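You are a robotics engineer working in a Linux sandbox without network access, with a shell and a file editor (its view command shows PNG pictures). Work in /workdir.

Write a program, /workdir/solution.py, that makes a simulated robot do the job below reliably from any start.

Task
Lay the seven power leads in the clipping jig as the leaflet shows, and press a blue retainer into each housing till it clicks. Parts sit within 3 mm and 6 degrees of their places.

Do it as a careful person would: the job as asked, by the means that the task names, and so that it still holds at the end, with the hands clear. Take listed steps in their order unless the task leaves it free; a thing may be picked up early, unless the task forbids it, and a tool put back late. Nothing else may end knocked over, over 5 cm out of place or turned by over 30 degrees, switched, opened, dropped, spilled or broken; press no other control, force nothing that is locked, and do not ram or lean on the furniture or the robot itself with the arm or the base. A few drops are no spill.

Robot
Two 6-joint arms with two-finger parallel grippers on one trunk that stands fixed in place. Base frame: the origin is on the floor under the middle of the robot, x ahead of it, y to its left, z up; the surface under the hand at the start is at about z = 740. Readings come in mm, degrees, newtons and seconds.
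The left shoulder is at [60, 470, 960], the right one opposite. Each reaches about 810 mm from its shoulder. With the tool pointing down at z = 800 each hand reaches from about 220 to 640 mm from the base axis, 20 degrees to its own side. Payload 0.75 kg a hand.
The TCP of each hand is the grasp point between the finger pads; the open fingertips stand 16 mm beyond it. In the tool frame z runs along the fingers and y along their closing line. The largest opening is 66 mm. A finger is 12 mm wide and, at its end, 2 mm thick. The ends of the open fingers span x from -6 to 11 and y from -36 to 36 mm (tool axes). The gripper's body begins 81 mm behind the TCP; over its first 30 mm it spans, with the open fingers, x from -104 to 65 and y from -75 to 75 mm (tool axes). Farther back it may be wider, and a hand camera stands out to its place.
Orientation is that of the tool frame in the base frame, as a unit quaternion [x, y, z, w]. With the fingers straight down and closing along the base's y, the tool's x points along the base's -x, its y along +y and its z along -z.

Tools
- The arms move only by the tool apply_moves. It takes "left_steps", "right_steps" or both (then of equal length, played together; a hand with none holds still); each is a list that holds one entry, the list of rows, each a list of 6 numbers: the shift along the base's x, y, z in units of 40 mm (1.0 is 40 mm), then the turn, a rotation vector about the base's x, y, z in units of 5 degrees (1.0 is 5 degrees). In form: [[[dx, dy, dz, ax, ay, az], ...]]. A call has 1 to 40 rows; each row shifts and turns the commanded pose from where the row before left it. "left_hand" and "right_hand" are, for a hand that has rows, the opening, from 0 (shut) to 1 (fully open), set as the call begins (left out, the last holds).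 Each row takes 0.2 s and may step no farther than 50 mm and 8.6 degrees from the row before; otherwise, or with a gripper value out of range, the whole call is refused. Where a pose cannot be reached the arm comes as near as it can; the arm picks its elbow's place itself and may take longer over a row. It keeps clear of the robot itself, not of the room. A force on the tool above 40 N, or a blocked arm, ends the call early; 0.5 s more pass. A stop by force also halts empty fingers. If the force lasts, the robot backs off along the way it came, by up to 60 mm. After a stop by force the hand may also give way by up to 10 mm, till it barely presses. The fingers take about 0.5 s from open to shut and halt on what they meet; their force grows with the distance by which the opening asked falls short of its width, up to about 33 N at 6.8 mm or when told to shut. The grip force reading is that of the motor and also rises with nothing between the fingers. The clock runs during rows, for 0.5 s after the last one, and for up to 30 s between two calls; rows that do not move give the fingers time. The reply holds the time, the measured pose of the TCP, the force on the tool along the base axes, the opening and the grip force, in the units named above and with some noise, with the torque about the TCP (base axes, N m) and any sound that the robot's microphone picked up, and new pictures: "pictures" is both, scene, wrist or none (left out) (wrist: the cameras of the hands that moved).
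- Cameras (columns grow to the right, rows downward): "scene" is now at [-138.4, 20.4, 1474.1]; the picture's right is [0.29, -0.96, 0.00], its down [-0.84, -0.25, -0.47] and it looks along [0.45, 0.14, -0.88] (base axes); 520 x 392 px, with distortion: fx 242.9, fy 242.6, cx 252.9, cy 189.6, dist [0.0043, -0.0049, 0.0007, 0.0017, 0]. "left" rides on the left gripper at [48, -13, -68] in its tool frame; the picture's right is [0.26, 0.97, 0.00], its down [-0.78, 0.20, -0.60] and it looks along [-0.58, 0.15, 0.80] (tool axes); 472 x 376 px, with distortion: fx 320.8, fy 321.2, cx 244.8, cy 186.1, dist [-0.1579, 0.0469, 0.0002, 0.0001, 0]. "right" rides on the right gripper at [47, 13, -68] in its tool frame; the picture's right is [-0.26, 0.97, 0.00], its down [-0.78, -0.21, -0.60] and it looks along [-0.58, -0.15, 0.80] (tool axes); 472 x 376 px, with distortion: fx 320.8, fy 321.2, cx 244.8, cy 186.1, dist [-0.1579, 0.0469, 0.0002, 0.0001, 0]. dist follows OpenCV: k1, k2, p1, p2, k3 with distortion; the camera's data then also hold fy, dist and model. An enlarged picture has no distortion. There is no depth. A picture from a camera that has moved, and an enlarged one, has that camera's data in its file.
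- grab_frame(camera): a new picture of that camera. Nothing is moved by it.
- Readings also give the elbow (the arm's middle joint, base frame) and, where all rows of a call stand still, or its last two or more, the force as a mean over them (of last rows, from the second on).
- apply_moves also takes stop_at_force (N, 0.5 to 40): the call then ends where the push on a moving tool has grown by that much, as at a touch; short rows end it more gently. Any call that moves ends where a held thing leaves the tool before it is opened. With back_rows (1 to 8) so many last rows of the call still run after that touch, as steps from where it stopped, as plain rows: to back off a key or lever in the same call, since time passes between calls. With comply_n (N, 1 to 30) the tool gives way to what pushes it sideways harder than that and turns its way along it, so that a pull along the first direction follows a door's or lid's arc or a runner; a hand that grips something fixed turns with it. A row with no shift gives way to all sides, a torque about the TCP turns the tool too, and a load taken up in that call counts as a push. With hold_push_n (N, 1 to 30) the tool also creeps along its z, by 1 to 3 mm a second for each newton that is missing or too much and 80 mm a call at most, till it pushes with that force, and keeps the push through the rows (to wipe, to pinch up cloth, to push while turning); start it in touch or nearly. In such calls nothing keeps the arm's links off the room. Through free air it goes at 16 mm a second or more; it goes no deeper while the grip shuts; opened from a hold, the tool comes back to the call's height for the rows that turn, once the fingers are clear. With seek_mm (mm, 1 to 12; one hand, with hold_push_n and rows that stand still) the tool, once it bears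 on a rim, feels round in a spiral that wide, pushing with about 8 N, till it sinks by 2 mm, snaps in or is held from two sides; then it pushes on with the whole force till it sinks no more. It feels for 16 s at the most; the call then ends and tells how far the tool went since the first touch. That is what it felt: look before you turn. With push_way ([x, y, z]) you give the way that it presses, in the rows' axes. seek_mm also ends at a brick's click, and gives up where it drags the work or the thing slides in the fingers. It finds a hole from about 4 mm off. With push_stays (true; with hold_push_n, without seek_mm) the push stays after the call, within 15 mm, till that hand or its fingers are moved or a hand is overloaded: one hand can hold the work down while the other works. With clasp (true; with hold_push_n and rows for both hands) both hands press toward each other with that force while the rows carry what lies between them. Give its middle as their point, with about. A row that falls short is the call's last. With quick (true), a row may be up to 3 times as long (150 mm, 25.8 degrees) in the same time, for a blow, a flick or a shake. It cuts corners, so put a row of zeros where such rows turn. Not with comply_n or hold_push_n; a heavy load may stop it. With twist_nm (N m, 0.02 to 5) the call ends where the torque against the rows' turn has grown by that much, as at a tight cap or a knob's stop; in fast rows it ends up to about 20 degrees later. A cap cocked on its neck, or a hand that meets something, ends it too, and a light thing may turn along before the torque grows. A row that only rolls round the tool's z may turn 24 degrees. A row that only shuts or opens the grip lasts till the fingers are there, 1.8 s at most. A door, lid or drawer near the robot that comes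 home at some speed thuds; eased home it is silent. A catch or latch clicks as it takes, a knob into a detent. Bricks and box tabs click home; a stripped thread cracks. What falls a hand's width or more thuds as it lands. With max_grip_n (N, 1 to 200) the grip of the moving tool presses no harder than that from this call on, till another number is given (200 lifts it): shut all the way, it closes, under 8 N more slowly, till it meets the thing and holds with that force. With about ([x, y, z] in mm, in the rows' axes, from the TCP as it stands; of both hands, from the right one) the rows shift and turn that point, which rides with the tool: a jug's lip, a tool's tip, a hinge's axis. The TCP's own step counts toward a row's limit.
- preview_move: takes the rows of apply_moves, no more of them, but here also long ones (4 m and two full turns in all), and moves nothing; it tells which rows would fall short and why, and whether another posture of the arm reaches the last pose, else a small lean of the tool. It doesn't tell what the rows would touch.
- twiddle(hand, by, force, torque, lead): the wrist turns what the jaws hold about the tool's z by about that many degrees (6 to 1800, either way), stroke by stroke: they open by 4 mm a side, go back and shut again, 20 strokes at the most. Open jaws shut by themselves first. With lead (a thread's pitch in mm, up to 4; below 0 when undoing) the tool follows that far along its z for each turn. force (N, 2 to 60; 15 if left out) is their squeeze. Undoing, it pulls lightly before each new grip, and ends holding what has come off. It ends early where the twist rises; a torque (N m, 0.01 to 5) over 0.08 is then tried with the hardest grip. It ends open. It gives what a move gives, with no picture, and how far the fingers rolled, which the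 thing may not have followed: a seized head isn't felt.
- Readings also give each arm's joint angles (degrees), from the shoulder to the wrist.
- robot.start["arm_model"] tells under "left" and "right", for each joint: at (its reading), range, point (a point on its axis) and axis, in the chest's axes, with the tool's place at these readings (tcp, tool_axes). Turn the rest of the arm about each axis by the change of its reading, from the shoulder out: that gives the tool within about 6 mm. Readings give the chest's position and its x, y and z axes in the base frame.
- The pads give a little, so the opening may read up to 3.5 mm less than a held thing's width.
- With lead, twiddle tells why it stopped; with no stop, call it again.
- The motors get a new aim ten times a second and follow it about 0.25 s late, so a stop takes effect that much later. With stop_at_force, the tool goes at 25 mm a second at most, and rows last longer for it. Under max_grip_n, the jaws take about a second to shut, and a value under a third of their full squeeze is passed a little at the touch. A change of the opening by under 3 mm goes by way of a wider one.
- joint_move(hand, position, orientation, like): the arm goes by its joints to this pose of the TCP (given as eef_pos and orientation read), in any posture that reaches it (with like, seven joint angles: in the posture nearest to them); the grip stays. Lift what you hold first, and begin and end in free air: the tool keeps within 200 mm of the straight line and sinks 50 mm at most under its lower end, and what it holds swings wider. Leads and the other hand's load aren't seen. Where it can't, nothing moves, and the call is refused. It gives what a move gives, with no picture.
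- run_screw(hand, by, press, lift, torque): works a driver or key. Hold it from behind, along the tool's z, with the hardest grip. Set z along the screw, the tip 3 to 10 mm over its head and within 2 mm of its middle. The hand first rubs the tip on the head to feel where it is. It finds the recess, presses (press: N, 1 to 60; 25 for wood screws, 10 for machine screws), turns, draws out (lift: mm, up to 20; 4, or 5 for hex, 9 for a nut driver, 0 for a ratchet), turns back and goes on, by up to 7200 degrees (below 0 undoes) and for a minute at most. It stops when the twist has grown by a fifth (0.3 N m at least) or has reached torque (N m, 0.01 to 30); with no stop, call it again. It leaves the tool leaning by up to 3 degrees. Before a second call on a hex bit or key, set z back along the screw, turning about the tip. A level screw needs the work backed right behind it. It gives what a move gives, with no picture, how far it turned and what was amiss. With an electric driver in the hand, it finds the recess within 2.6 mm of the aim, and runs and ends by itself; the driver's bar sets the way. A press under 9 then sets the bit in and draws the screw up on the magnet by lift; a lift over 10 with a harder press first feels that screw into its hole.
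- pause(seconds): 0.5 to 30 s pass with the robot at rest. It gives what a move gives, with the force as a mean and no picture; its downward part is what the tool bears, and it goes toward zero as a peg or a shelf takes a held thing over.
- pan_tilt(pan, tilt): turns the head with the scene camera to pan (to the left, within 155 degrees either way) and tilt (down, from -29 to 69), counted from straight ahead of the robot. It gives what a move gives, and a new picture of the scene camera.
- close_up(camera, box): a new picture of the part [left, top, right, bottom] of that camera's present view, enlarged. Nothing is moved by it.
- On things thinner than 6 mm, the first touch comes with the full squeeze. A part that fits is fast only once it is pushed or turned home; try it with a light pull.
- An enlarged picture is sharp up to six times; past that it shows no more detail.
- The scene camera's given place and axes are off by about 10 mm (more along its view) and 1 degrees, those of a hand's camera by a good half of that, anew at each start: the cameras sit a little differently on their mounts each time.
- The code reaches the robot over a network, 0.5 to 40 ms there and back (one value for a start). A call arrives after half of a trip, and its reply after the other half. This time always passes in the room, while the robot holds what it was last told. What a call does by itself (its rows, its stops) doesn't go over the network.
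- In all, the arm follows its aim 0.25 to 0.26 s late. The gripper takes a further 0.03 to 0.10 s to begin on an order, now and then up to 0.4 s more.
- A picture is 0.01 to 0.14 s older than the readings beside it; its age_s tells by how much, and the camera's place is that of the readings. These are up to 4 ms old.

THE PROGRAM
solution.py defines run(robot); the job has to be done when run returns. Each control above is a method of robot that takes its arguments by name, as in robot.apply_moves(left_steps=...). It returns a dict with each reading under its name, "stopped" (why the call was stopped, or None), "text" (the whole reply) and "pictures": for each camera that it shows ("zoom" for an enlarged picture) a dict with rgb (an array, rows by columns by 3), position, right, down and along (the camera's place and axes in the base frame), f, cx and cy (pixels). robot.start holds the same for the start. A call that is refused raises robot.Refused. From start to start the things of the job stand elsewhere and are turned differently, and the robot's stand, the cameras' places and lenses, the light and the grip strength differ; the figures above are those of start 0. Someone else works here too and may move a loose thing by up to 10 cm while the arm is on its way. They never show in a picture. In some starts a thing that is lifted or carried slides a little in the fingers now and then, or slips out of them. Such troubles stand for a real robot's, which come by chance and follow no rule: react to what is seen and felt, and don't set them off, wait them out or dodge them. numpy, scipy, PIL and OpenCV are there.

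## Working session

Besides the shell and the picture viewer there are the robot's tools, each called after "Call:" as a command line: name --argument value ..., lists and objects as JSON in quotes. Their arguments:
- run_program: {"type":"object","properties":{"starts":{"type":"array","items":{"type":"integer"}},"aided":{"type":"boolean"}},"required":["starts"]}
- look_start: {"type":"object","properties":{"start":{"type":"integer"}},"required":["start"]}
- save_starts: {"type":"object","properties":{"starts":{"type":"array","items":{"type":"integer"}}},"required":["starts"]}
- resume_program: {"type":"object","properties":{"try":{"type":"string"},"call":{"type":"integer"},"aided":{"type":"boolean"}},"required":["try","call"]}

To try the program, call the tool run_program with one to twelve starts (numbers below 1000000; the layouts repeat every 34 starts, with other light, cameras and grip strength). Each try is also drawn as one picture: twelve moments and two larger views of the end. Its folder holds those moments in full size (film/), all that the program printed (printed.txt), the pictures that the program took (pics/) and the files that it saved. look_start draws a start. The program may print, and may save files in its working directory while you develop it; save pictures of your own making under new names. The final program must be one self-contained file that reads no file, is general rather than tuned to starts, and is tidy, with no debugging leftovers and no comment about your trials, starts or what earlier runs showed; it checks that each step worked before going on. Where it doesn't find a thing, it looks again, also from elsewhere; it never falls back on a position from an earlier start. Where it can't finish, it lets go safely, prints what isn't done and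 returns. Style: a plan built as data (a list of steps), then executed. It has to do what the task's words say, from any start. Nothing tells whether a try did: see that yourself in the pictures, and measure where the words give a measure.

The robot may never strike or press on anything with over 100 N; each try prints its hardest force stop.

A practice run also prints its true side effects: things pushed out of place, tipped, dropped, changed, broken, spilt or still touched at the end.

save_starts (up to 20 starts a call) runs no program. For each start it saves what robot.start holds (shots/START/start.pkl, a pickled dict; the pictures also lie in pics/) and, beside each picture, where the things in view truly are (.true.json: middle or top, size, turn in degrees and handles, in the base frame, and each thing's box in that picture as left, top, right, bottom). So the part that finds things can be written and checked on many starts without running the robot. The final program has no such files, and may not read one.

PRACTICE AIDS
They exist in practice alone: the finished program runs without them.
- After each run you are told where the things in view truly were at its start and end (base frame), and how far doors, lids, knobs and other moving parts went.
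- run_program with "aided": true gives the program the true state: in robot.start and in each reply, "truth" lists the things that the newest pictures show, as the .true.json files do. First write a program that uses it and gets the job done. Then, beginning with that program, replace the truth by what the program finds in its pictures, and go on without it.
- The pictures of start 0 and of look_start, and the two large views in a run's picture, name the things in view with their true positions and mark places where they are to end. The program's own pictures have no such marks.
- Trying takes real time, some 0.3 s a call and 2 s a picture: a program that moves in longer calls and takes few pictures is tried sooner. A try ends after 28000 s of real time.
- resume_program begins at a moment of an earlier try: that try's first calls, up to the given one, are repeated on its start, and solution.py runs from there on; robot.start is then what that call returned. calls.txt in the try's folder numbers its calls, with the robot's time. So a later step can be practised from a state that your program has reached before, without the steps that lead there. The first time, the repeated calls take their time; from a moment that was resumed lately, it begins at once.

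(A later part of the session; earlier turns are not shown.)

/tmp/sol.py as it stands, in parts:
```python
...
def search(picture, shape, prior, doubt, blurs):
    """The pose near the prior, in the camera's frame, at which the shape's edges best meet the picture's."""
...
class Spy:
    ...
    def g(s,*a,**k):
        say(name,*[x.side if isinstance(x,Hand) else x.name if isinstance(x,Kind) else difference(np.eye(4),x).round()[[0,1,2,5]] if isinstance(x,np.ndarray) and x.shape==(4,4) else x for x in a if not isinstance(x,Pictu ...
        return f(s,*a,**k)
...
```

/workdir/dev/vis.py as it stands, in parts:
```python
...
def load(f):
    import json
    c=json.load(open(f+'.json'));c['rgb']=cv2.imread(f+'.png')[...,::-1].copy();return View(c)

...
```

```bash
cd /workdir/dev; sed -n 1,270p src/6_*.py
```

```text
# ---------------------------------------------------------------- the job

EMPTY, LAID, STARTED, CLIPPED = range(4)        # a nest's states; started: its retainer is in, but has not clicked
CARRY_HEIGHT = 28                   # of a carried thing's underside
LANE = -85                          # things are carried to their nests along this x, over the flat plate
FIXED = spread(0.05, 0.05, 0.05, 0.02, 0.02, 0.02)
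IN_A_NEST = spread(0.5, 0.4, 0.1, 0.2, 0.2, 1)
NEAR_A_NEST = spread(1.5, 1, 1.5, 4, 4, 2)
IN_THE_FINGERS = spread(2.5, 0.4, 2.5, 1.5, 8, 1.5)
ANYHOW = spread(3.5, 3.5, 1.5, 7, 7, 9)
LYING_FLAT = spread(1.5, 1.5, 1.5, 0.5, 0.5, 2)
ROUGHLY = spread(4, 4, 8, 2, 2, 1.5)
CALIBRATION_VIEWS = (               # height, y, yaw, pitch, how far the view is trusted, the blurs of the search
    (190, 40, 0, 10, ROUGHLY, (15, 9, 5, 2)), (100, 110, -15, 20, FIXED, (15, 9, 5, 2)),
    (90, 30, 20, 35, FIXED, (9, 5, 2)), (80, 80, 0, 30, FIXED, (5, 2)))
SEARCH_TURNS = ([(0, 0), (0, 18), (0, -18), (180, 0)]         # yaw and roll
                + [(sign * yaw, 0) for yaw in (90, 30, 60, 120, 150) for sign in (1, -1)])
LOOKOUTS = ((-90, 0), (-220, 0), (-200, 220), (-30, 270), (-200, -220), (-30, -270), (100, 250), (100, -250))


def at_height(pose, height):
    return shift(z=height - pose[2, 3]) @ pose


def levelled(pose):
    return shift(*pose[:3, 3]) @ turn("z", heading(pose))


def along_sight(picture, pose, deviation):
    """The covariance of a pose that is in doubt along the camera's line of sight."""
    sight = np.r_[carry(inverse(pose), picture.pose[:3, 3]), 0, 0, 0]
    return np.outer(sight, sight) * deviation ** 2 / (sight @ sight)


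def retainer_gap(picture, seat):
    """How far a retainer is from home, told by where its blue begins; `seat` is in the camera's frame."""
    if not picture.is_blue(carry(seat, ((-4, -6, 8), (-4, 6, 8)))):
        return np.inf
    gaps = np.arange(16, -6, -0.25)
    points = carry(seat, block(HEEL[0] - gaps, (-7, 0, 7), (0,))).reshape(-1, 3, 3)
    red, _, blue = picture.colours(picture.pixels(points)).transpose(2, 0, 1)
    tint = np.median((blue - red) / (blue + red + 30), 1)
    return gaps[2 + (tint[4:] - tint[:-4]).argmax()]


class Job:
    def __init__(self, robot):
        self.robot = robot
        self.hands = [Hand(robot, side) for side in SIDES]
        self.gazes = cycle(((3, 50), (-8, 54), (14, 46)))        # pans and tilts of the head
        self.asides = {side: cycle((0, 45, -45)) for side in SIDES}     # shifts of the views for calibration
        self.scene_pose = None
        self.states = dict.fromkeys(NESTS, EMPTY)
        self.loose = None           # the things that lie about; None while a survey is due
        self.taken = []             # the things as they lay when they were picked up
        self.misses = []            # where a thing was expected and not found
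        self.way = None             # the way that was begun last
        self.failed = []            # the ways that led to a setback
        self.checked = set()        # the nests that have been looked at since anything was last handled

    def furniture(self):
        """The shapes and poses of the parts in the jig."""
        return ([(HOUSING, nest_pose(nest)) for nest in NESTS if self.states[nest] >= LAID]
                + [(RETAINER, nest_pose(nest) @ SEATED) for nest in NESTS if self.states[nest] >= STARTED])

    def make_way(self, hand):
        for other in self.hands:
            if other is not hand:
                other.park()

    def nearer_hand(self, point):
        return min(self.hands, key=lambda hand: np.linalg.norm(carry(hand.base, shoulder(hand.side)) - point))

    # ---- finding things

    def survey(self):
        """Finds the jig and the loose things with the head's camera."""
        self.make_way(None)
        if self.scene_pose is None:
            pan, down = next(self.gazes)
            self.robot.pan_tilt(pan=pan, tilt=down)
        wide = Picture(self.robot.grab_frame(camera="scene")["pictures"]["scene"])
        middle = np.rint(wide.pixels(carry(inverse(wide.pose), (450, 70, TABLE_IN_BASE)))).astype(int).tolist()
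        corners = product(range(middle[0] - 165, middle[0] + 150, 108), (middle[1] - 81, middle[1]))
        picture = stitch([self.robot.close_up(camera="scene", box=[u, v, u + 112, v + 84])["pictures"]["zoom"]
                          for u, v in corners])
        if self.scene_pose is None:
            jig, self.scene_pose = locate_jig(picture)
            for hand in self.hands:
                hand.base = inverse(jig)
        picture.pose, self.loose = self.scene_pose, []
        self.take_stock(Overhead(picture, (-380, 270), (-450, 450)))

    def scan(self, kind):
        """Looks for a thing that the head's camera does not show, with the hands' cameras."""
        for x, y in LOOKOUTS:
            if not self.stock(kind):
                hand = self.nearer_hand((x, y, 0))
                self.make_way(hand)
                hand.swing_to(viewpoint(hand, (x, y, 0), 170, 0, 0))
                hand.fingers(FULL_OPENING)
                self.take_stock(Overhead(hand.look(), (x - 140, x + 140), (y - 180, y + 180)))

    def take_stock(self, overhead):
        for kind in (LEAD, CLIP):
            known = [pose for shape, pose in self.furniture() if shape is kind.shape] + [t.pose for t in self.stock(kind)]
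            for score, pose in sightings(overhead, kind):
                misses = sum(miss.kind is kind and kind.apart(pose, miss.pose) < 12 for miss in self.misses)
                if (misses < 3 or score >= kind.clear) and all(kind.apart(pose, other) > 17 for other in known):
                    self.loose.append(Thing(kind, pose, misses + 2 * (score < kind.clear)))

    def stock(self, kind):
        if self.loose is None:
            self.survey()
        return [thing for thing in self.loose if thing.kind is kind]

    def strays(self, kind, nest):
        """The loose things that lie at or on their place in a nest."""
        return [thing for thing in self.stock(kind) if kind.apart(thing.pose, kind.place(nest)) < 26]

    def calibrate(self, side):
        """Learns where a hand and its camera truly are, from the fingers and from views of the jig."""
        hand, sign, aside = self.hands[list(SIDES).index(side)], SIDES[side], next(self.asides[side])
        self.make_way(None)
        hand.forget()
        if aside:
            hand.swing_to(viewpoint(hand, (-100, sign * 280 + aside, 0), 190, 0, 0))
        hand.fingers(FULL_OPENING)
        if not hand.find_fingers():
            raise Setback(f"the {side} hand's camera does not show its fingers")
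        for height, y, yaw, pitch, doubt, blurs in CALIBRATION_VIEWS:
            hand.swing_to(viewpoint(hand, (-30, sign * y + aside, 0), height, yaw * sign, pitch))
            hand.fingers(FULL_OPENING, rows=1)
            found = hand.observe(hand.look(), JIG, np.eye(4), doubt, 0.66, blurs, first=doubt is ROUGHLY)
            if not found or found.surprise > 14:
                raise Setback(f"the {side} hand's camera does not show the jig where it should be")

    def spot(self, hand, thing):
        """Finds a thing that lies near its expected place with the hand's camera, turned however it may be."""
        kind, picture = thing.kind, hand.look(self.furniture())
        x, y, _ = carry(thing.pose, kind.shape.middle)
        guesses = [pose for _, pose in sightings(Overhead(picture, (x - 70, x + 70), (y - 70, y + 70)), kind)
                   if kind.apart(pose, thing.pose) < 25] + [thing.pose]
        fits = []
        for yaw, roll in SEARCH_TURNS:
            for pose in (shift(z=abs(roll) / 6) @ kind.spun(guess, yaw, roll) for guess in guesses):
                fits.append(kind.locate(picture, pose, ANYHOW + along_sight(picture, pose, 6), (9, 5, 2)))
            best = max(fits, key=lambda found: found.merit)
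            if best.merit > 0.7:
                break
        self.measure(hand, thing, picture.pose @ best.pose)

    def measure(self, hand, thing, expected):
        """Sets a thing's pose by an enlarged picture; it is taken to lie flat unless the picture speaks against it."""
        kind = thing.kind
        picture = hand.look(self.furniture(), carry(expected, kind.shape.middle), kind.zoom)
        depth = along_sight(picture, expected, 3)
        found = kind.locate(picture, expected, ANYHOW / 4 + depth, (5, 2))
        flat = kind.locate(picture, levelled(picture.pose @ found.pose), LYING_FLAT + depth)
        if flat.support > found.support - 0.06:
            found = flat
        if not found.holds(0.73):
            self.misses.append(thing)
            raise Setback(f"the {kind.name} is not where it was seen")
        thing.pose = picture.pose @ found.pose

    # ---- choosing what to fetch, and how

    def choose(self, kind, nest):
        """The thing to fetch for a nest, such that the others that still need one are well served too."""
        self.scan(kind)
        things = self.strays(kind, nest) or self.stock(kind)
        if not things:
            raise Setback(f"no loose {kind.name} is to be seen")
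        things, costs = [thing for thing in things if thing.doubts == min(other.doubts for other in things)], []
        for n in [nest] + [n for n in NESTS if n != nest and self.states[n] <= self.states[nest]]:
            ends = leaning(kind, kind.place(n))
            limit = best_way(self.hands, kind, ends[0][1] @ shift(-60), ends).cost + RELAY_COST
            costs.append([min(best_way(self.hands, kind, thing.pose, ends).cost, limit, 500)
                          + (distance(thing.pose, nest_pose(n)) / 120) ** 2 - 1000 * (n == nest)
                          - 100 * (thing in self.strays(kind, n)) for thing in things])
        return things[linear_sum_assignment(costs)[1][0]]

    def free_spots(self, thing):
        """Poses at which a thing may be put down for a while."""
        kind, others = thing.kind, [other for other in self.loose if other is not thing]
        vacated = [at_height(levelled(gone.pose), TABLE) for gone in self.taken
                   if gone.kind is LEAD and ground(*gone.pose[:2, 3]) == TABLE]
        if kind is LEAD:
            spots = vacated + [shift(LANE, y) for y in range(-120, 121, 10)
                               if all(abs(y - n * NEST_PITCH) > 35 for n in NESTS if self.states[n] >= LAID)]
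        else:
            spots = [shift(*pose[:3, 3]) @ turn("z", yaw) for pose in vacated for yaw in range(-60, 61, 30)]
        return [spot for spot in spots if all(kind.apart(spot, other.pose) > 50 for other in others)]

    def plan_way(self, thing, ends):
        """The easiest way to one of the ends, or the first leg of a relay where that is easier."""
        kind = thing.kind
        way = best_way(self.hands, kind, thing.pose, ends, self.failed)
        if way.cost > RELAY_COST:
            stops = []
            for spot in self.free_spots(thing):
                onward = best_way(self.hands, kind, spot, ends).cost + RELAY_COST + abs(heading(spot)) / 20
                poses = leaning(LEAD, spot) if kind is LEAD else [(0, spot)]
                stops += [(onward + cost, pose) for cost, pose in poses]
            if stops:
                stops.sort(key=lambda stop: stop[0])
                leg = best_way(self.hands, kind, thing.pose, stops, self.failed, relay=True)
                way = leg if leg.cost < way.cost else way
        if way.cost == np.inf:
            self.misses.append(thing)
            raise Setback(f"no hand can take that {kind.name} to its place")
        return way

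    # ---- handling things

    def fetch(self, kind, nest):
        """Brings a thing to the lane before a nest; tells the way by which it is to go on."""
        thing, self.checked = self.choose(kind, nest), set()
        for _ in range(6):
            way = self.way = self.plan_way(thing, leaning(kind, kind.place(nest)))
            if self.approach(thing, way):
                self.pick(thing, way)
                way.hand.glide(*(pose @ inverse(way.hand.grip) for pose in self.route(thing.pose, way)))
                if not way.relay:
                    return way
                self.put_down(way.hand, way.end)
                thing = Thing(kind, at_height(levelled(way.end), ground(*way.end[:2, 3])))
                self.loose.append(thing)
        raise Setback(f"no {kind.name} could be brought to the jig")

    @staticmethod
    def route(start, way):
        """The poses through which a thing is carried."""
        start, end = at_height(start, CARRY_HEIGHT), at_height(way.end, CARRY_HEIGHT)
        return [start, shift(min(0, LANE - start[0, 3])) @ start, end if way.relay else shift(LANE - end[0, 3]) @ end]

    def approach(self, thing, way):
        """Brings the open hand before a thing and looks at it; tells whether the way still suits it."""
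        hand, expected = way.hand, thing.pose @ way.skew
        self.make_way(hand)
        view = standoff(hand, expected @ way.grasp, VIEW_GAP)
        hand.swing_to(view, *(pose @ way.grasp for pose in self.route(expected, way) + [way.end]))
        hand.glide(view, **hand.opened(53))
        self.spot(hand, thing)
        return (hand.strain(thing.pose @ way.skew @ way.grasp) < hand.strain(expected @ way.grasp) + 10
                and np.linalg.norm(difference(expected, thing.pose @ way.skew)[3:]) < 25)

    def pick(self, thing, way):
        hand, kind = way.hand, thing.kind

        def grasp():
            pose = thing.pose @ way.skew @ way.grasp
            tips = carry(pose, block((-TIP_HALF_WIDTH, TIP_HALF_WIDTH), (-16, 16), (TIP,)))
            floor = carry(thing.pose, np.vstack(kind.shape.parts))[:, 2].min()
            return shift(z=max(0, floor + 1 - tips[:, 2].min())) @ pose

        hand.glide(standoff(hand, grasp(), 15), pace=10, **hand.opened(kind.width + 10))
        self.measure(hand, thing, thing.pose)
        hand.glide(shift(z=0.5) @ grasp(), pace=5)
        hand.settle(grasp(), (1.2, 1.5, 1.2))
        thing.pose = thing.pose @ way.skew
        hand.load, hand.grip = kind, inverse(hand.pose) @ thing.pose
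        self.loose.remove(thing)
        self.taken.append(thing)
        hand.fingers(0, rows=4)
        if not hand.holding:
            raise Setback(f"the fingers did not close on the {kind.name}")
```

```bash
cd /workdir/dev; sed -n 271,520p src/6_*.py; cat hooks.py; cat dbg.py
```

```text
        hand.glide(shift(z=CARRY_HEIGHT - thing.pose[2, 3]) @ hand.pose, pace=10)
        self.check_grip(hand)

    def check_grip(self, hand):
        """Measures how the load sits in the fingers, which hold it square and in their middle."""
        pitch = np.degrees(np.arctan2(-hand.grip[2, 0], hand.grip[0, 0]))
        hand.grip = shift(hand.grip[0, 3], 0, hand.grip[2, 3]) @ turn("y", pitch)
        picture = hand.look(self.furniture(), carry(hand.pose @ hand.grip, hand.load.shape.middle), hand.load.zoom)
        found = fit(picture, hand.load.shape, inverse(hand.eye) @ hand.grip, IN_THE_FINGERS, (5, 2))
        if not hand.holding or not found.holds(0.6):
            raise Setback(f"the {hand.load.name} is not seen in the fingers")
        hand.grip = hand.eye @ found.pose
        return picture

    def take_bearings(self, hand):
        """Corrects a hand's pose by the jig or, where too little of that is in view, by the nearest housings."""
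        housings = sorted(((shape, pose, IN_A_NEST) for shape, pose in self.furniture() if shape is HOUSING),
                          key=lambda mark: distance(mark[1], hand.pose))
        picture = hand.look(self.furniture())
        if not any(hand.observe(picture, *mark, 0.6, (5, 2)) for mark in [(JIG, np.eye(4), FIXED)] + housings[:2]):
            raise Setback(f"the {hand.side} hand's camera does not show the jig")

    def put_down(self, hand, pose):
        hand.glide(shift(z=12) @ pose @ inverse(hand.grip), pace=10)
        self.check_grip(hand)
        hand.move(shift(z=-0.5) @ pose @ inverse(hand.grip), pace=3)
        hand.relax()
        self.let_go(hand)

    @staticmethod
    def let_go(hand):
        """Opens the fingers where they are and draws them back."""
        width, hand.load = hand.load.width, None
        hand.fingers(width + 14 - 15 * abs(hand.pose[2, 1]), rows=3)       # a leaning finger opens toward the rails
        hand.glide(standoff(hand, hand.pose, 40), pace=10)

    # ---- the steps

    def lay(self, nest):
        """Sees to it that a lead lies in a nest."""
        if self.states[nest] == EMPTY and self.strays(LEAD, nest):
            hand = self.inspect(nest)
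            if self.states[nest] == EMPTY:
                with suppress(Setback):
                    self.spot(hand, self.strays(LEAD, nest)[0])
        if self.states[nest] == EMPTY:
            self.lower(nest)
        if self.states[nest] == EMPTY:
            raise Setback(f"the lead does not sit in nest {nest}")

    def lower(self, nest):
        way = self.fetch(LEAD, nest)
        hand = way.hand

        def tool(x, z):
            return shift(x, 0, z) @ way.end @ inverse(hand.grip)

        hand.glide(tool(-10, 20), pace=15)
        self.take_bearings(hand)
        self.check_grip(hand)
        hand.glide(tool(-4, 12), pace=8)
        for x in (-0.7, -1.1, -0.3):        # the nose may rub on the bar, or the tail catch on the hooks
            hand.settle(tool(x - 0.3, 9), (1, 1, 1.5))
            hand.move(tool(x, -1.5), pace=3)
            if (hand.pose @ hand.grip - way.end)[2, 3] < 1.5:
                break
        hand.relax()
        self.let_go(hand)
        self.examine(hand, nest, LAID)

    def clip(self, nest):
        """Sees to it that the housing in a nest has a retainer that has clicked home."""
        if self.states[nest] == STARTED or self.states[nest] == LAID and self.strays(CLIP, nest):
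            self.inspect(nest)
        if self.states[nest] == LAID:
            self.insert(nest)
        if self.states[nest] == STARTED:
            self.press(nest)
        if self.states[nest] in (LAID, STARTED):
            raise Setback(f"no retainer has clicked home in nest {nest}")

    def insert(self, nest):
        way = self.fetch(CLIP, nest)
        hand, goal = way.hand, carry(way.end, PRONGS)
        shortfall = carry(CLIP.place(nest), PRONGS)[0] - goal[0]       # a retainer that leans much is only started
        seat = shift(shortfall) @ way.end
        self.take_bearings(hand)
        self.check_grip(hand)
        hand.snapped = False
        for y, z in ((0, 0), (0, 0), (0, 0.9), (0, -0.9), (0.9, 0), (-0.9, 0)):
            hand.glide(shift(-42, 0, 4) @ seat @ inverse(hand.grip), pace=10)
            hand.glide(shift(-27, y, z) @ seat @ inverse(hand.grip), pace=4)
            self.take_bearings(hand)
            hand.observe(self.check_grip(hand), HOUSING, nest_pose(nest), IN_A_NEST, 0.6)
            if self.creep(hand, carry(hand.grip, PRONGS), goal + (0, y, z), shortfall - 11) > shortfall - 7:
                break
        else:
            hand.glide(shift(-27, 0, 4) @ seat @ inverse(hand.grip), pace=8)
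            raise Setback(f"the retainer does not enter the housing in nest {nest}")
        self.states[nest] = STARTED
        if shortfall < 1:
            self.push_home(hand)
        self.let_go(hand)
        self.examine(hand, nest, CLIPPED if hand.snapped else STARTED)

    def press(self, nest):
        """Pushes a started retainer home with the shut fingertips."""
        back = carry(nest_pose(nest) @ SEATED, HEEL + (0, 0, 1))
        hand, corner = self.nearer_hand(back), np.array([-TIP_HALF_WIDTH, 0, TIP])
        poses = [shift(*back) @ lean @ shift(*-corner) for lean in leans_toward(hand, back, 0, 35)]
        pose = min(poses[:14], key=lambda pose: hand.strain(shift(3) @ pose) + abs(heading(pose @ DOWN)) / 5)
        self.make_way(hand)
        self.checked = set()
        hand.swing_to(shift(-35, 0, 30) @ pose, pose)
        hand.glide(shift(-35, 0, 30) @ pose)
        self.take_bearings(hand)
        hand.glide(shift(-35, 0, 4) @ pose, pace=8, **hand.opened(0))
        hand.glide(shift(-20) @ pose, pace=4)
        hand.snapped = False
        self.creep(hand, corner, back, -3)
        self.push_home(hand)
        hand.move(shift(-10) @ pose, shift(-20, 0, 35) @ pose, pace=10)
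        self.examine(hand, nest, CLIPPED)

    @staticmethod
    def creep(hand, point, goal, free):
        """Moves a point of the tool along x till it is at the goal or held up; tells by how much it is past it.

        It is steered back to its line as long as that is below `free`.
        """
        misses = [carry(hand.pose, point) - goal]
        for _ in range(20):
            x, y, z = misses[-1]
            held_up = len(misses) > 3 and (x < misses[-3][0] + 1.2 or max(abs(y), abs(z)) > 3)
            if x > 0.3 or hand.snapped or held_up:
                break
            steering = np.clip((-0.6 * y, -0.6 * z), -1.5, 1.5) * (x < free)
            hand.nudge((2, *steering))
            misses.append(carry(hand.pose, point) - goal)
        return misses[-1][0]

    @staticmethod
    def push_home(hand):
        """Pushes ever harder till the click."""
        slack = hand.aimed_angles()
        for force in (1.5, 3, 5, 7, 10):
            if not hand.snapped:
                hand.lean(slack, (force, 0, 0))

    def check(self, nest):
        if nest not in self.checked:
            self.inspect(nest)
            self.checked.add(nest)

    def inspect(self, nest):
        """Looks closely at what a nest holds; tells which hand did."""
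        point = carry(nest_pose(nest), (5, 0, 0))
        hand = self.nearer_hand(point)
        pose = viewpoint(hand, point, 45, 0, 25)
        self.make_way(hand)
        if hand.parked or distance(hand.pose, pose) > 100:
            hand.swing_to(pose)
        hand.move(pose)
        self.examine(hand, nest, self.states[nest])
        return hand

    def examine(self, hand, nest, expected):
        """Sets a nest's state by pictures from where the hand is."""
        hand.fingers(53)
        self.take_bearings(hand)
        picture, state = hand.look(self.furniture(), carry(nest_pose(nest), (8, 0, 10)), 2), EMPTY
        seated, housing = (LEAD.locate(picture, nest_pose(nest), doubt, (5, 2)) for doubt in (IN_A_NEST, NEAR_A_NEST))
        if seated.support > housing.support - 0.04:
            housing = seated
        if housing.holds(0.68) and (np.abs(housing.change[:3]) < 2).all() and np.linalg.norm(housing.change[3:]) < 5.5:
            gap = retainer_gap(picture, housing.pose @ SEATED)
            state = LAID if gap > 12 else CLIPPED if expected == CLIPPED and gap < 1.3 else STARTED
        if min(state, STARTED) != min(expected, STARTED):
            self.loose = None
        self.states[nest] = state

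    # ---- setbacks

    def recover(self):
        """Frees both hands after a setback: a held thing is put back where it came from, unless it is in place."""
        self.failed += [self.way] if self.way else []
        self.loose = self.way = None
        for hand in self.hands:
            if hand.holding:
                pose, origin = hand.pose @ hand.grip, self.taken[-1].pose
                if all(distance(pose, hand.load.place(nest)) > 8 for nest in NESTS):
                    with suppress(Setback):
                        hand.move(*(at_height(at, CARRY_HEIGHT) @ inverse(hand.grip) for at in (pose, origin)))
                    with suppress(Setback):
                        hand.move(at_height(hand.pose @ hand.grip, origin[2, 3]) @ inverse(hand.grip), pace=5)
                        hand.relax()
            if hand.load:
                self.let_go(hand)

    def plan(self):
        """All leads, all retainers, a last look at each nest. A step that is listed again only makes up for a lapse."""
        order = sorted(NESTS, key=lambda nest: -abs(carry(inverse(self.hands[0].base), (0, nest * NEST_PITCH, 0))[1]))
        across = sorted(NESTS, reverse=order[-1] > order[0])
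        leads, retainers = [("lay", nest) for nest in order], [("clip", nest) for nest in across]
        checks = [("check", nest) for nest in across[::-1]]
        return 2 * leads + 2 * retainers + 3 * (checks + leads + retainers) + checks


PREPARATION = [("survey",), ("calibrate", "right"), ("calibrate", "left")]


def execute(job, steps, attempts=4):
    """Runs each step till it works or its attempts are used up; tells whether all of them worked."""
    worked = True
    for action, *arguments in steps:
        for _ in range(attempts):
            try:
                getattr(job, action)(*arguments)
                break
            except (Setback, job.robot.Refused) as trouble:
                print(f"{action}: {trouble}")
                with suppress(Setback, job.robot.Refused):
                    job.recover()
        else:
            worked = False
    return worked


def run(robot):
    job = Job(robot)
    if execute(job, PREPARATION):
        execute(job, job.plan())
    execute(job, [("make_way", None)])
    for nest, state in job.states.items():
        if state < CLIPPED:
            print(f"not done: nest {nest + 4} from the right lacks its {'retainer' if state else 'lead and retainer'}")

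# ======== development hooks
import os, traceback, functools
MOVES=[];LOG=[];ROBOT=[None];NFIT=[0]
def say(*a): print('%6.1f'%(ROBOT[0].clock),*a)
NAMES={id(JIG):'jig',id(HOUSING):'hou',id(RETAINER):'ret'}
class Spy:
    def __init__(s,r): s._r=r;s.start=r.start;s.Refused=r.Refused;s.clock=0;s.n=0
    def __getattr__(s,name):
        def call(**kw):
            try: r=getattr(s._r,name)(**kw)
            except s.Refused as e:
                LOG.append((name,kw,str(e)));say('  !! refused',name,e);raise
            s.n+=1;s.clock=r.get('clock',s.clock)
            LOG.append((name,kw,dict(r,pictures={c:{k:v for k,v in d.items() if k!='rgb'} for c,d in r.get('pictures',{}).items()})))
            for k in (r if name!='preview_move' else ()):
                if k not in KEYS and k not in('stopped','pictures','truth') and 'allow' not in k and 'mean' not in k and 'times' not in k and k not in('taken','stops so far') and not k.startswith('stop'): say('  !!',k,r[k])
            if r.get('stopped'): say('  !! stopped',r['stopped'])
            return r
        return call
KEYS={'clock','text','chest position','chest axes','head pan, tilt'}|{h+'_'+k for h in SIDES for k in('eef_pos','orientation','force','torque','gripper_width','grasp_force','joint angles','elbow')}
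_fit=fit
def fit(picture,shape,prior,doubt,*a,**k):
    f=_fit(picture,shape,prior,doubt,*a,**k);NFIT[0]+=1
    say('   fit#%d'%NFIT[0],'call',ROBOT[0].n,NAMES.get(id(shape),'fingers'),'sup %.2f/%d'%(f.support,f.edges),'d',f.change,'chi %.1f'%np.sqrt(f.change@np.linalg.solve(doubt,f.change)))
    MOVES.append((NFIT[0],ROBOT[0].n,NAMES.get(id(shape),'fingers'),picture.pose,f.pose,prior,picture.grain,[(NAMES.get(id(x),1 if x is FINGERS[1] else -1),T) for x,T in picture.screens],sys._getframe(1+(sys._getframe(1).f_code.co_name=='locate')).f_code.co_name,f.support))
    if not OFFLINE or os.environ.get('DRAW'): cv2.imwrite('fit%03d.jpg'%NFIT[0],sketch(picture,[(shape,f.pose)],2 if picture.size[0]<600 else 1))
    return f
_move=Hand.move
def held(s): return ['held',difference(np.eye(4),s.pose@s.grip).round(1)] if s.load else []
def move(s,*poses,**k):
    out=_move(s,*poses,**k)
    tip=carry(s.pose,(0,0,TIP))
    say('  mv',s.side[0],'tip',tip.round(1),'err',(tip-carry(poses[-1],(0,0,TIP))).round(1),'b',s.bias.round(1),'F',np.round(s.reply[s.side+'_force']),'w',s.opening,*held(s))
    return out
Hand.move=move
_nudge=Hand.nudge
def nudge(s,step):
    _nudge(s,step);say('  nudge',np.round(step,1),'tip',carry(s.pose,(0,0,TIP)).round(1),'F',np.round(s.reply[s.side+'_force']),*held(s))
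Hand.nudge=nudge
_lean=Hand.lean
def lean(s,slack,force):
    _lean(s,slack,force);say('  lean',force[0],'tip',carry(s.pose,(0,0,TIP)).round(1),'F',np.round(s.reply[s.side+'_force']),*held(s))
Hand.lean=lean
def traced(cls,name):
    f=getattr(cls,name)
    def g(s,*a,**k):
        say(name,*[x.side if isinstance(x,Hand) else x.name if isinstance(x,Kind) else difference(np.eye(4),x).round()[[0,1,2,5]] if isinstance(x,np.ndarray) and x.shape==(4,4) else x for x in a if not isinstance(x,Picture)],'call',ROBOT[0].n)
        return f(s,*a,**k)
    setattr(cls,name,g)
for n in ('survey','calibrate','lay','clip','put_down','recover','inspect','press','insert'):
    if hasattr(Job,n): traced(Job,n)
_app=Job.approach
def approach(s,thing,way):
    say('approach',way.hand.side,thing.kind.name,difference(np.eye(4),thing.pose).round(),'cost %.1f'%way.cost,'grasp',difference(DOWN,way.grasp)[3:].round(),'skew',round(heading(way.skew)),'end',difference(np.eye(4),way.end).round(),'RELAY'*way.relay,'stretch %.0f %.0f'%(way.hand.stretch(thing.pose@way.skew@way.grasp),way.hand.stretch(way.end@way.grasp)),'call',ROBOT[0].n)
    r=_app(s,thing,way);say('   spotted',difference(np.eye(4),thing.pose),r);return r
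Job.approach=approach
_me=Job.measure
def measure(s,hand,thing,e):
    _me(s,hand,thing,e);say('   measured',difference(np.eye(4),thing.pose))
Job.measure=measure
_ex=Job.examine
def examine(s,hand,nest,expected):
    _ex(s,hand,nest,expected);say('examined',nest,s.states[nest],'' if s.states[nest]==expected else 'EXPECTED %d'%expected)
Job.examine=examine
_sight=sightings
def sightings(o,kind,*a,**k):
    r=_sight(o,kind,*a,**k);say('   sight',kind.name,*['%.2f(%.0f,%.0f,%.0f)'%(s,*T[:2,3],heading(T)) for s,T in r]);return r
_run=run;_init=Job.__init__;JOB=[None]
def init(s,r): JOB[0]=s;_init(s,r)
Job.__init__=init
OFFLINE=False
def run(robot):
    ROBOT[0]=Spy(robot)
    if not OFFLINE and robot.start.get('clock')!=0:
        ROBOT[0].start=dict(robot.pause(seconds=0.5),pictures={h:robot.grab_frame(camera=h)['pictures'][h] for h in SIDES})
    try: _run(ROBOT[0])
    except Exception: traceback.print_exc(file=sys.stdout)
    for h in JOB[0].hands: say(h.side,'errors',h.errors)
    print('='*2600)
    say('END',list(JOB[0].states.values()),'calls',ROBOT[0].n)
    if not OFFLINE: pickle.dump((ROBOT[0].start,LOG),open('log.pkl','wb'));pickle.dump(MOVES,open('fits.pkl','wb'))
import pickle, json, sys, time
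np.set_printoptions(suppress=True,precision=2,linewidth=170)
def sketch(p,items,sc=2,gamma=0.7,crop=None):
    im=((p.soft[...,::-1].clip(0,255)/255.)**gamma*255).astype(np.uint8)
    im=cv2.resize(im,None,fx=sc,fy=sc,interpolation=cv2.INTER_CUBIC)
    for (shape,T),col in zip(items,[(0,0,255),(0,200,0),(255,0,255),(0,255,255)]*19):
        for a,b in p.pixels(carry(T,p.visible_edges(shape,T))):
            f=lambda u:tuple(np.round(((u+0.5)*sc-0.5)*16).astype(int).tolist())
            cv2.line(im,f(a),f(b),col,1,cv2.LINE_AA,4)
    return im
```

```bash
cd /workdir/dev; awk 'length>120{print FILENAME": "FNR": "length}' src/*.py; python3 -m pyflakes --version; python3 -m pycodestyle --version; ls /workdir /workdir/runs | head -60
```

```text
src/3_finding.py: 35: 122
src/3_finding.py: 39: 121
src/4_arm.py: 290: 121
src/4_arm.py: 325: 123
src/6_job.py: 108: 122
/workdir:
dev
pics
runs
shots
solution.py
start0

/workdir/runs:
002_start0
003_start0
004_start0
005_start0
006_start0
007_start0
008_start10
008_start14
008_start17
008_start5
008_start7
008_start8
009_start5
010_start5
011_start14
012_start5
013_start5
014_start5
015_start5
016_start0
016_start13
016_start5
016_start6
017_start6
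018_start13
019_start0
019_start13
019_start5
020_start0
020_start13
020_start5
020_start6
021_start1
021_start10
021_start14
021_start2
021_start3
021_start4
021_start7
021_start8
022_start11
022_start12
022_start14
022_start15
022_start16
022_start17
022_start18
022_start19
022_start4
022_start9
023_start42
python3.13: No module named pyflakes
python3.13: No module named pycodestyle
```

View /workdir/start0/pics/000_scene.png

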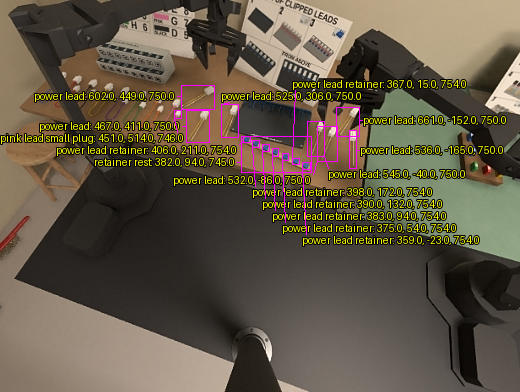

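```bash
cd /workdir; ls pics | head -30; ls runs/029_start110 runs/029_start110/film; ls runs/029_start110/pics | head; ls runs/002_start0 runs/002_start0/pics | head -40
```

```text
runs/029_start110:
calls.txt
film
film.png
fit001.jpg
fit002.jpg
fit003.jpg
fit004.jpg
fit005.jpg
fit006.jpg
fit007.jpg
fit008.jpg
fit009.jpg
fit010.jpg
fit011.jpg
fit012.jpg
fit013.jpg
fit014.jpg
fit015.jpg
fit016.jpg
fit017.jpg
fit018.jpg
fit019.jpg
fit020.jpg
fit021.jpg
fit022.jpg
fit023.jpg
fit024.jpg
fit025.jpg
fit026.jpg
fit027.jpg
fit028.jpg
fit029.jpg
fit030.jpg
fit031.jpg
fit032.jpg
fit033.jpg
fit034.jpg
fit035.jpg
fit036.jpg
fit037.jpg
fit038.jpg
fit039.jpg
fit040.jpg
fit041.jpg
fit042.jpg
fit043.jpg
fit044.jpg
fit045.jpg
fit046.jpg
fit047.jpg
fit048.jpg
fit049.jpg
fit050.jpg
fit051.jpg
fit052.jpg
fit053.jpg
fit054.jpg
fit055.jpg
fit056.jpg
fit057.jpg
fit058.jpg
fit059.jpg
fit060.jpg
fit061.jpg
fit062.jpg
fit063.jpg
fit064.jpg
fit065.jpg
fit066.jpg
fit067.jpg
fit068.jpg
fit069.jpg
fit070.jpg
fit071.jpg
fit072.jpg
fit073.jpg
fit074.jpg
fit075.jpg
fit076.jpg
fit077.jpg
fit078.jpg
fit079.jpg
fit080.jpg
fit081.jpg
fit082.jpg
fit083.jpg
fit084.jpg
fit085.jpg
fit086.jpg
fit087.jpg
fit088.jpg
fit089.jpg
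fit090.jpg
fit091.jpg
fit092.jpg
fit093.jpg
fit094.jpg
fit095.jpg
fit096.jpg
fit097.jpg
fit098.jpg
fit099.jpg
fit100.jpg
fit101.jpg
fit102.jpg
fit103.jpg
fit104.jpg
fit105.jpg
fit106.jpg
fit107.jpg
fit108.jpg
fit109.jpg
fit110.jpg
fit111.jpg
fit112.jpg
fit113.jpg
fit114.jpg
fit115.jpg
fit116.jpg
fit117.jpg
fit118.jpg
fit119.jpg
fit120.jpg
fit121.jpg
fit122.jpg
fit123.jpg
fit124.jpg
fit125.jpg
fit126.jpg
fit127.jpg
fit128.jpg
fit129.jpg
fit130.jpg
fit131.jpg
fit132.jpg
fit133.jpg
fit134.jpg
fit135.jpg
fit136.jpg
fit137.jpg
fit138.jpg
fit139.jpg
fit140.jpg
fit141.jpg
fit142.jpg
fit143.jpg
fit144.jpg
fit145.jpg
fit146.jpg
fit147.jpg
fit148.jpg
fit149.jpg
fit150.jpg
fit151.jpg
fit152.jpg
fit153.jpg
fit154.jpg
fit155.jpg
fit156.jpg
fit157.jpg
fit158.jpg
fit159.jpg
fit160.jpg
fit161.jpg
fit162.jpg
fit163.jpg
fit164.jpg
fit165.jpg
fit166.jpg
fit167.jpg
fit168.jpg
fit169.jpg
fit170.jpg
fit171.jpg
fit172.jpg
fit173.jpg
fit174.jpg
fit175.jpg
fit176.jpg
fit177.jpg
fit178.jpg
fit179.jpg
fit180.jpg
fit181.jpg
fit182.jpg
fit183.jpg
fit184.jpg
fit185.jpg
fit186.jpg
fit187.jpg
fit188.jpg
fit189.jpg
fit190.jpg
fit191.jpg
fit192.jpg
fit193.jpg
fit194.jpg
fit195.jpg
fit196.jpg
fit197.jpg
fit198.jpg
fit199.jpg
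fit200.jpg
fit201.jpg
fit202.jpg
fit203.jpg
fit204.jpg
fit205.jpg
fit206.jpg
fit207.jpg
fit208.jpg
fit209.jpg
fit210.jpg
fit211.jpg
fit212.jpg
fit213.jpg
fit214.jpg
fit215.jpg
fit216.jpg
fit217.jpg
fit218.jpg
fit219.jpg
fit220.jpg
fit221.jpg
fit222.jpg
fit223.jpg
fit224.jpg
fit225.jpg
fit226.jpg
fit227.jpg
fit228.jpg
fit229.jpg
fit230.jpg
fit231.jpg
fit232.jpg
fit233.jpg
fit234.jpg
fit235.jpg
fit236.jpg
fit237.jpg
fit238.jpg
fit239.jpg
fit240.jpg
fit241.jpg
fit242.jpg
fits.pkl
log.pkl
pics
printed.txt
solution.py

runs/029_start110/film:
00_0s.png
01_31s.png
02_57s.png
03_89s.png
04_115s.png
05_168s.png
06_210s.png
07_289s.png
08_360s.png
09_496s.png
10_579s.png
11_661s.png
000_left.json
000_left.png
000_right.json
000_right.png
000_scene.json
000_scene.png
003_scene.json
003_scene.png
004_scene.json
004_scene.png
runs/002_start0:
calls.txt
film
film.png
pics
printed.txt
solution.py

runs/002_start0/pics:
000_left.json
000_left.png
000_right.json
000_right.png
000_scene.json
000_scene.png
001_zoom.json
001_zoom.png
002_zoom.json
002_zoom.png
003_scene.json
003_scene.png
```

```bash
cd /workdir; ls runs/002_start0/pics runs/003_start0/pics; df -h /workdir | tail -1; du -sh runs; sed -n 1,40p runs/002_start0/calls.txt | cut -c1-200
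```

```text
runs/002_start0/pics:
000_left.json
000_left.png
000_right.json
000_right.png
000_scene.json
000_scene.png
001_zoom.json
001_zoom.png
002_zoom.json
002_zoom.png
003_scene.json
003_scene.png

runs/003_start0/pics:
000_left.json
000_left.png
000_right.json
000_right.png
000_scene.json
000_scene.png
002_right.json
002_right.png
003_right.json
003_right.png
004_zoom.json
004_zoom.png
005_right.json
005_right.png
006_zoom.json
006_zoom.png
007_right.json
007_right.png
009_zoom.json
009_zoom.png
010_right.json
010_right.png
011_zoom.json
011_zoom.png
/dev/vda        252G  8.2G   73G  11% /
6.7G	runs
1 0.0 s close_up
2 0.0 s close_up
3 1.2 s pan_tilt
```

View /workdir/runs/029_start110/film.png

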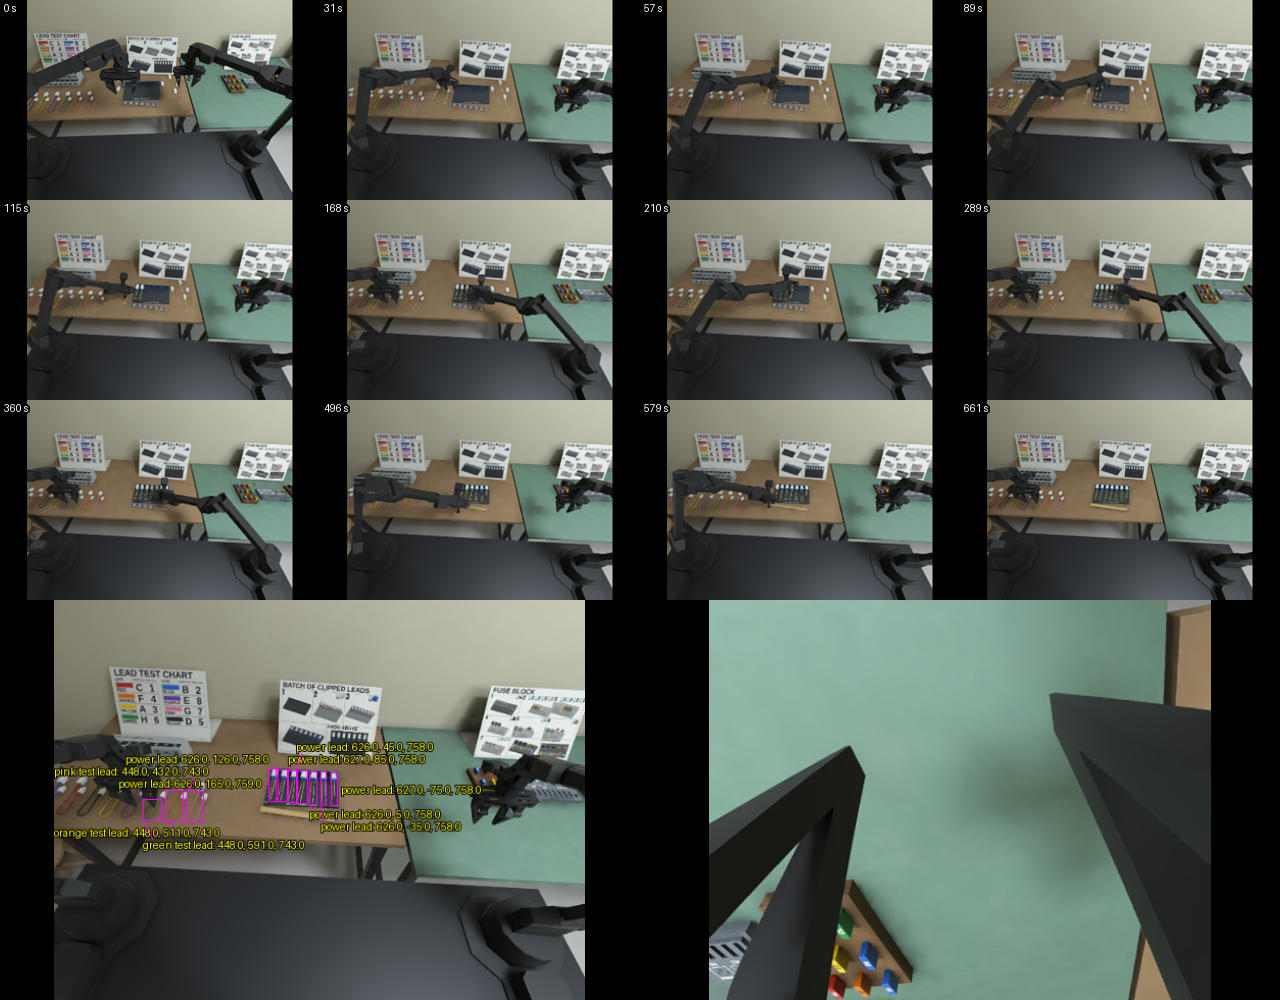

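View /workdir/runs/002_start0/pics/001_zoom.png

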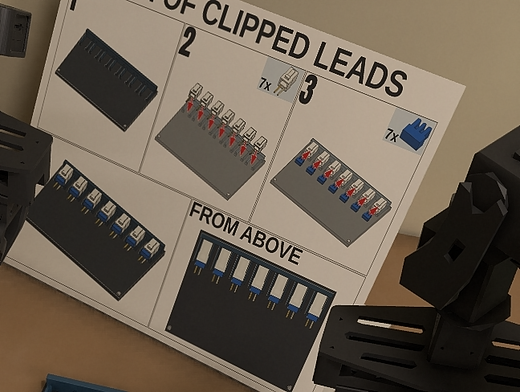

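```bash
cd /workdir/dev; cat mont.py; cat ed.py; python3 mont.py /tmp/m.png 3 1 ../runs/003_start0/pics/00[2357]_right.png ../runs/003_start0/pics/00[46]_zoom.png
```

```text
import sys,cv2,numpy as np
out=sys.argv[1];nc=int(sys.argv[2]);sc=float(sys.argv[3]);fs=sys.argv[4:]
ims=[]
for f in fs:
    im=cv2.imread(f)
    if sc!=1: im=cv2.resize(im,None,fx=sc,fy=sc,interpolation=cv2.INTER_AREA if sc<1 else cv2.INTER_CUBIC)
    cv2.putText(im,f.split('/')[-1][:-4],(3,14),0,0.5,(0,255,255),1);ims.append(im)
H=max(i.shape[0] for i in ims);W=max(i.shape[1] for i in ims)
nr=-(-len(ims)//nc);M=np.zeros((nr*H,nc*W,3),np.uint8)
for k,i in enumerate(ims): M[k//nc*H:k//nc*H+i.shape[0],k%nc*W:k%nc*W+i.shape[1]]=i
cv2.imwrite(out,M)
def sub(path, old, new, count=1):
    path='/workdir/dev/'+path
    s=open(path).read(); assert old in s,(path,old); open(path,'w').write(s.replace(old,new,count))
g,p,f,a,w,j=('src/1_geometry.py','src/2_pictures.py','src/3_finding.py','src/4_arm.py','src/5_ways.py','src/6_job.py')
```

```bash
cd /workdir; grep -c 'not where it was seen' runs/02[2-9]*/printed.txt | grep -v ':0'; echo; grep -hE '^[a-z_]+: ' runs/02[2-9]*/printed.txt | sed 's/-\?[0-9]\+/N/g' | sort | uniq -c | sort -rn | head -30
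cd dev; cat src/*.py > /tmp/all.py; python3 - <<'E'
import ast,re,collections
s=open('/tmp/all.py').read();t=ast.parse(s)
defs=set()
for n in ast.walk(t):
    if isinstance(n,(ast.FunctionDef,ast.ClassDef)): defs.add(n.name)
    elif isinstance(n,ast.Name) and isinstance(n.ctx,ast.Store): defs.add(n.id)
    elif isinstance(n,ast.Attribute) and isinstance(n.ctx,ast.Store): defs.add(n.attr)
    elif isinstance(n,ast.arg): defs.add(n.arg)
    elif isinstance(n,ast.alias): defs.add(n.asname or n.name)
loads=collections.Counter()
for n in ast.walk(t):
    if isinstance(n,ast.Name) and isinstance(n.ctx,ast.Load): loads[n.id]+=1
    elif isinstance(n,ast.Attribute) and isinstance(n.ctx,ast.Load): loads[n.attr]+=1
    elif isinstance(n,ast.Constant) and isinstance(n.value,str): loads[n.value]+=1
print('unused',[d for d in defs if not loads[d]])
for f in ast.walk(t):
    if isinstance(f,ast.FunctionDef):
        st={n.id for n in ast.walk(f) if isinstance(n,ast.Name) and isinstance(n.ctx,ast.Store)}|{a.arg for a in f.args.args}
        ld={n.id for n in ast.walk(f) if isinstance(n,ast.Name) and isinstance(n.ctx,ast.Load)}
        u=st-ld-{'_','self'}
        if u: print(f.name,u)
E
```

```text
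runs/022_start11/printed.txt:19
runs/024_start10/printed.txt:1
runs/024_start34/printed.txt:2
runs/024_start36/printed.txt:1
runs/024_start38/printed.txt:3
runs/025_start45/printed.txt:1
runs/025_start8/printed.txt:1
runs/027_start46/printed.txt:9
runs/028_start75/printed.txt:1

     47 clip: slip
     23 lay: slip
     17 lay: the lead is not where it was seen
     16 lay: the lead does not sit in nest N
     15 lay: no hand can take that lead to its place
     14 trouble: something is in the left hand's way
     14 clip: the retainer is not where it was seen
     11 trouble: the left hand does not get to its place
     11 lay: no loose lead is to be seen
     11 clip: the right hand does not get to its place
      9 clip: something is in the left hand's way
      7 trouble: the lead is not where it was seen
      7 clip: something is in the right hand's way
      5 calibrate: the left hand's camera does not show its fingers
      3 clip: no loose retainer is to be seen
      2 lay: the left hand was stopped: left hand out of reach, approached as far as the arm can
      2 lay: the left hand does not get to its place
      2 clip: the left hand's camera does not show the jig
      2 clip: it found no way there; nothing moved
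      1 lay: the right hand was stopped: right hand out of reach, approached as far as the arm can
      1 lay: something is in the left hand's way
      1 lay: it found no way there; nothing moved
      1 clip: the retainer is not seen in the fingers
      1 clip: the left hand was stopped: left hand out of reach, approached as far as the arm can
      1 clip: the fingers did not close on the retainer
      1 clip: no retainer has clicked home in nest N
      1 calibrate: the right hand's camera does not show the jig
unused ['__init__', 'run', '_', '_eye']
hides {'_eye'}
```

```bash
cd /workdir; ls shots | tr '\n' ' '; echo; ls shots/13 shots/13/pics; python3 -c "
import json;d=json.load(open('shots/13/pics/000_scene.true.json'));print(str(d)[:900])"; grep -m2 'sight' runs/029_start81/printed.txt; grep -m3 'approach\|spotted' runs/029_start81/printed.txt
```

```text
0 1 10 11 12 13 14 15 16 17 18 19 2 3 4 5 6 7 8 9 
shots/13:
pics
start.pkl

shots/13/pics:
000_left.json
000_left.png
000_left.true.json
000_right.json
000_right.png
000_right.true.json
000_scene.json
000_scene.png
000_scene.true.json
{'time_s': 0.0, 'things': [{'name': 'power lead', 'centre': [442.0, 236.0, 750.0], 'size': [22.0, 20.0, 59.0], 'yaw': -87.0, 'tilt': 90, 'foot_top_z': [740.0, 761.0], 'box': [201, 174, 214, 212]}, {'name': 'power lead', 'centre': [491.0, 280.0, 750.0], 'size': [22.0, 20.0, 59.0], 'yaw': -98.0, 'tilt': 90, 'foot_top_z': [740.0, 761.0], 'box': [187, 164, 207, 198]}, {'name': 'power lead', 'centre': [394.0, 324.0, 750.0], 'size': [22.0, 20.0, 59.0], 'yaw': -88.0, 'tilt': 90, 'foot_top_z': [740.0, 761.0], 'box': [174, 182, 190, 221]}, {'name': 'power lead', 'centre': [602.0, -71.0, 750.0], 'size': [22.0, 20.0, 59.0], 'yaw': -59.0, 'tilt': 90, 'foot_top_z': [740.0, 761.0], 'box':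 [285, 152, 308, 183]}, {'name': 'power lead', 'centre': [405.0, -168.0, 750.0], 'size': [22.0, 20.0, 59.0], 'yaw': -108.0, 'tilt': 90, 'foot_top_z': [740.0, 761.0], 'box': [303, 192, 321, 231]}, {'name': 'power lead'
   4.9    sight lead 0.97(-107,-211,-17) 0.97(-136,-319,-11) 0.96(-30,-274,-28) 0.96(-117,279,0) 0.95(-21,236,-9) 0.95(90,-120,30) 0.95(-69,191,2)
   4.9    sight retainer 0.83(-263,72,11) 0.83(-268,113,6) 0.82(-253,-8,7) 0.82(-248,-47,5) 0.82(-273,151,11) 0.82(-244,-86,0) 0.81(-258,33,6)
  38.1 approach left lead [-117.  279.   -8.    0.    0.    0.] cost 2.3 grasp [  0. -30.   0.] skew 0 end [-36. 120.   0.   0.   0.   0.]  stretch 276 438 call 40
  44.7    spotted [-118.59  277.72   -7.52   -0.06   -0.35    2.57] True
  69.1 approach left lead [-21. 236.  -8.   0.   0.  -9.] cost 1.1 grasp [  0. -25.   0.] skew 0 end [-36.  80.   0.   0.   0.   0.]  stretch 389 478 call 64
```

```bash
cd /workdir/dev; cat > t_moved.py <<'E'
import json,glob,re,numpy as np
from scipy.optimize import linear_sum_assignment as lsa
for d in sorted(glob.glob('../runs/02[2-9]_start*')):
    s=int(d.split('start')[1]);L=s%34
    th=[]
    for c in ('scene','left','right'):
        for t in json.load(open(f'../shots/{L}/pics/000_{c}.true.json'))['things']:
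            if not any(t['name']==u['name'] and t['centre']==u['centre'] for u in th): th.append(t)
    txt=open(d+'/printed.txt').read()
    out=[]
    for name,key in (('power lead','sight lead'),('power lead retainer','sight retainer')):
        T=np.array([t['centre'][:2] for t in th if t['name']==name])
        m=re.search(key+'(.*)',txt)
        if not m or not len(T): continue
        P=np.array([[float(v) for v in g.split(',')] for g in re.findall(r'\(([^)]*)\)',m.group(1))])
        if not len(P): continue
        off=6.5 if 'lead' in key else 2
        P=P[:,:2]+off*np.c_[np.cos(np.radians(P[:,2])),np.sin(np.radians(P[:,2]))]
        best=None
        for t in T:
            for p in P:
                D=np.linalg.norm(T[:,None]-(P+t-p)[None],axis=2);i,j=lsa(np.minimum(D,15))
                c=np.minimum(D[i,j],15).sum()
                if best is None or c<best[0]: best=(c,D[i,j])
        out.append((len(T),len(P),round(best[1].max())))
    print(d[8:],out)
E
python3 t_moved.py | awk '{print}' | column -c 200
```

```text
bash: column: command not found
```

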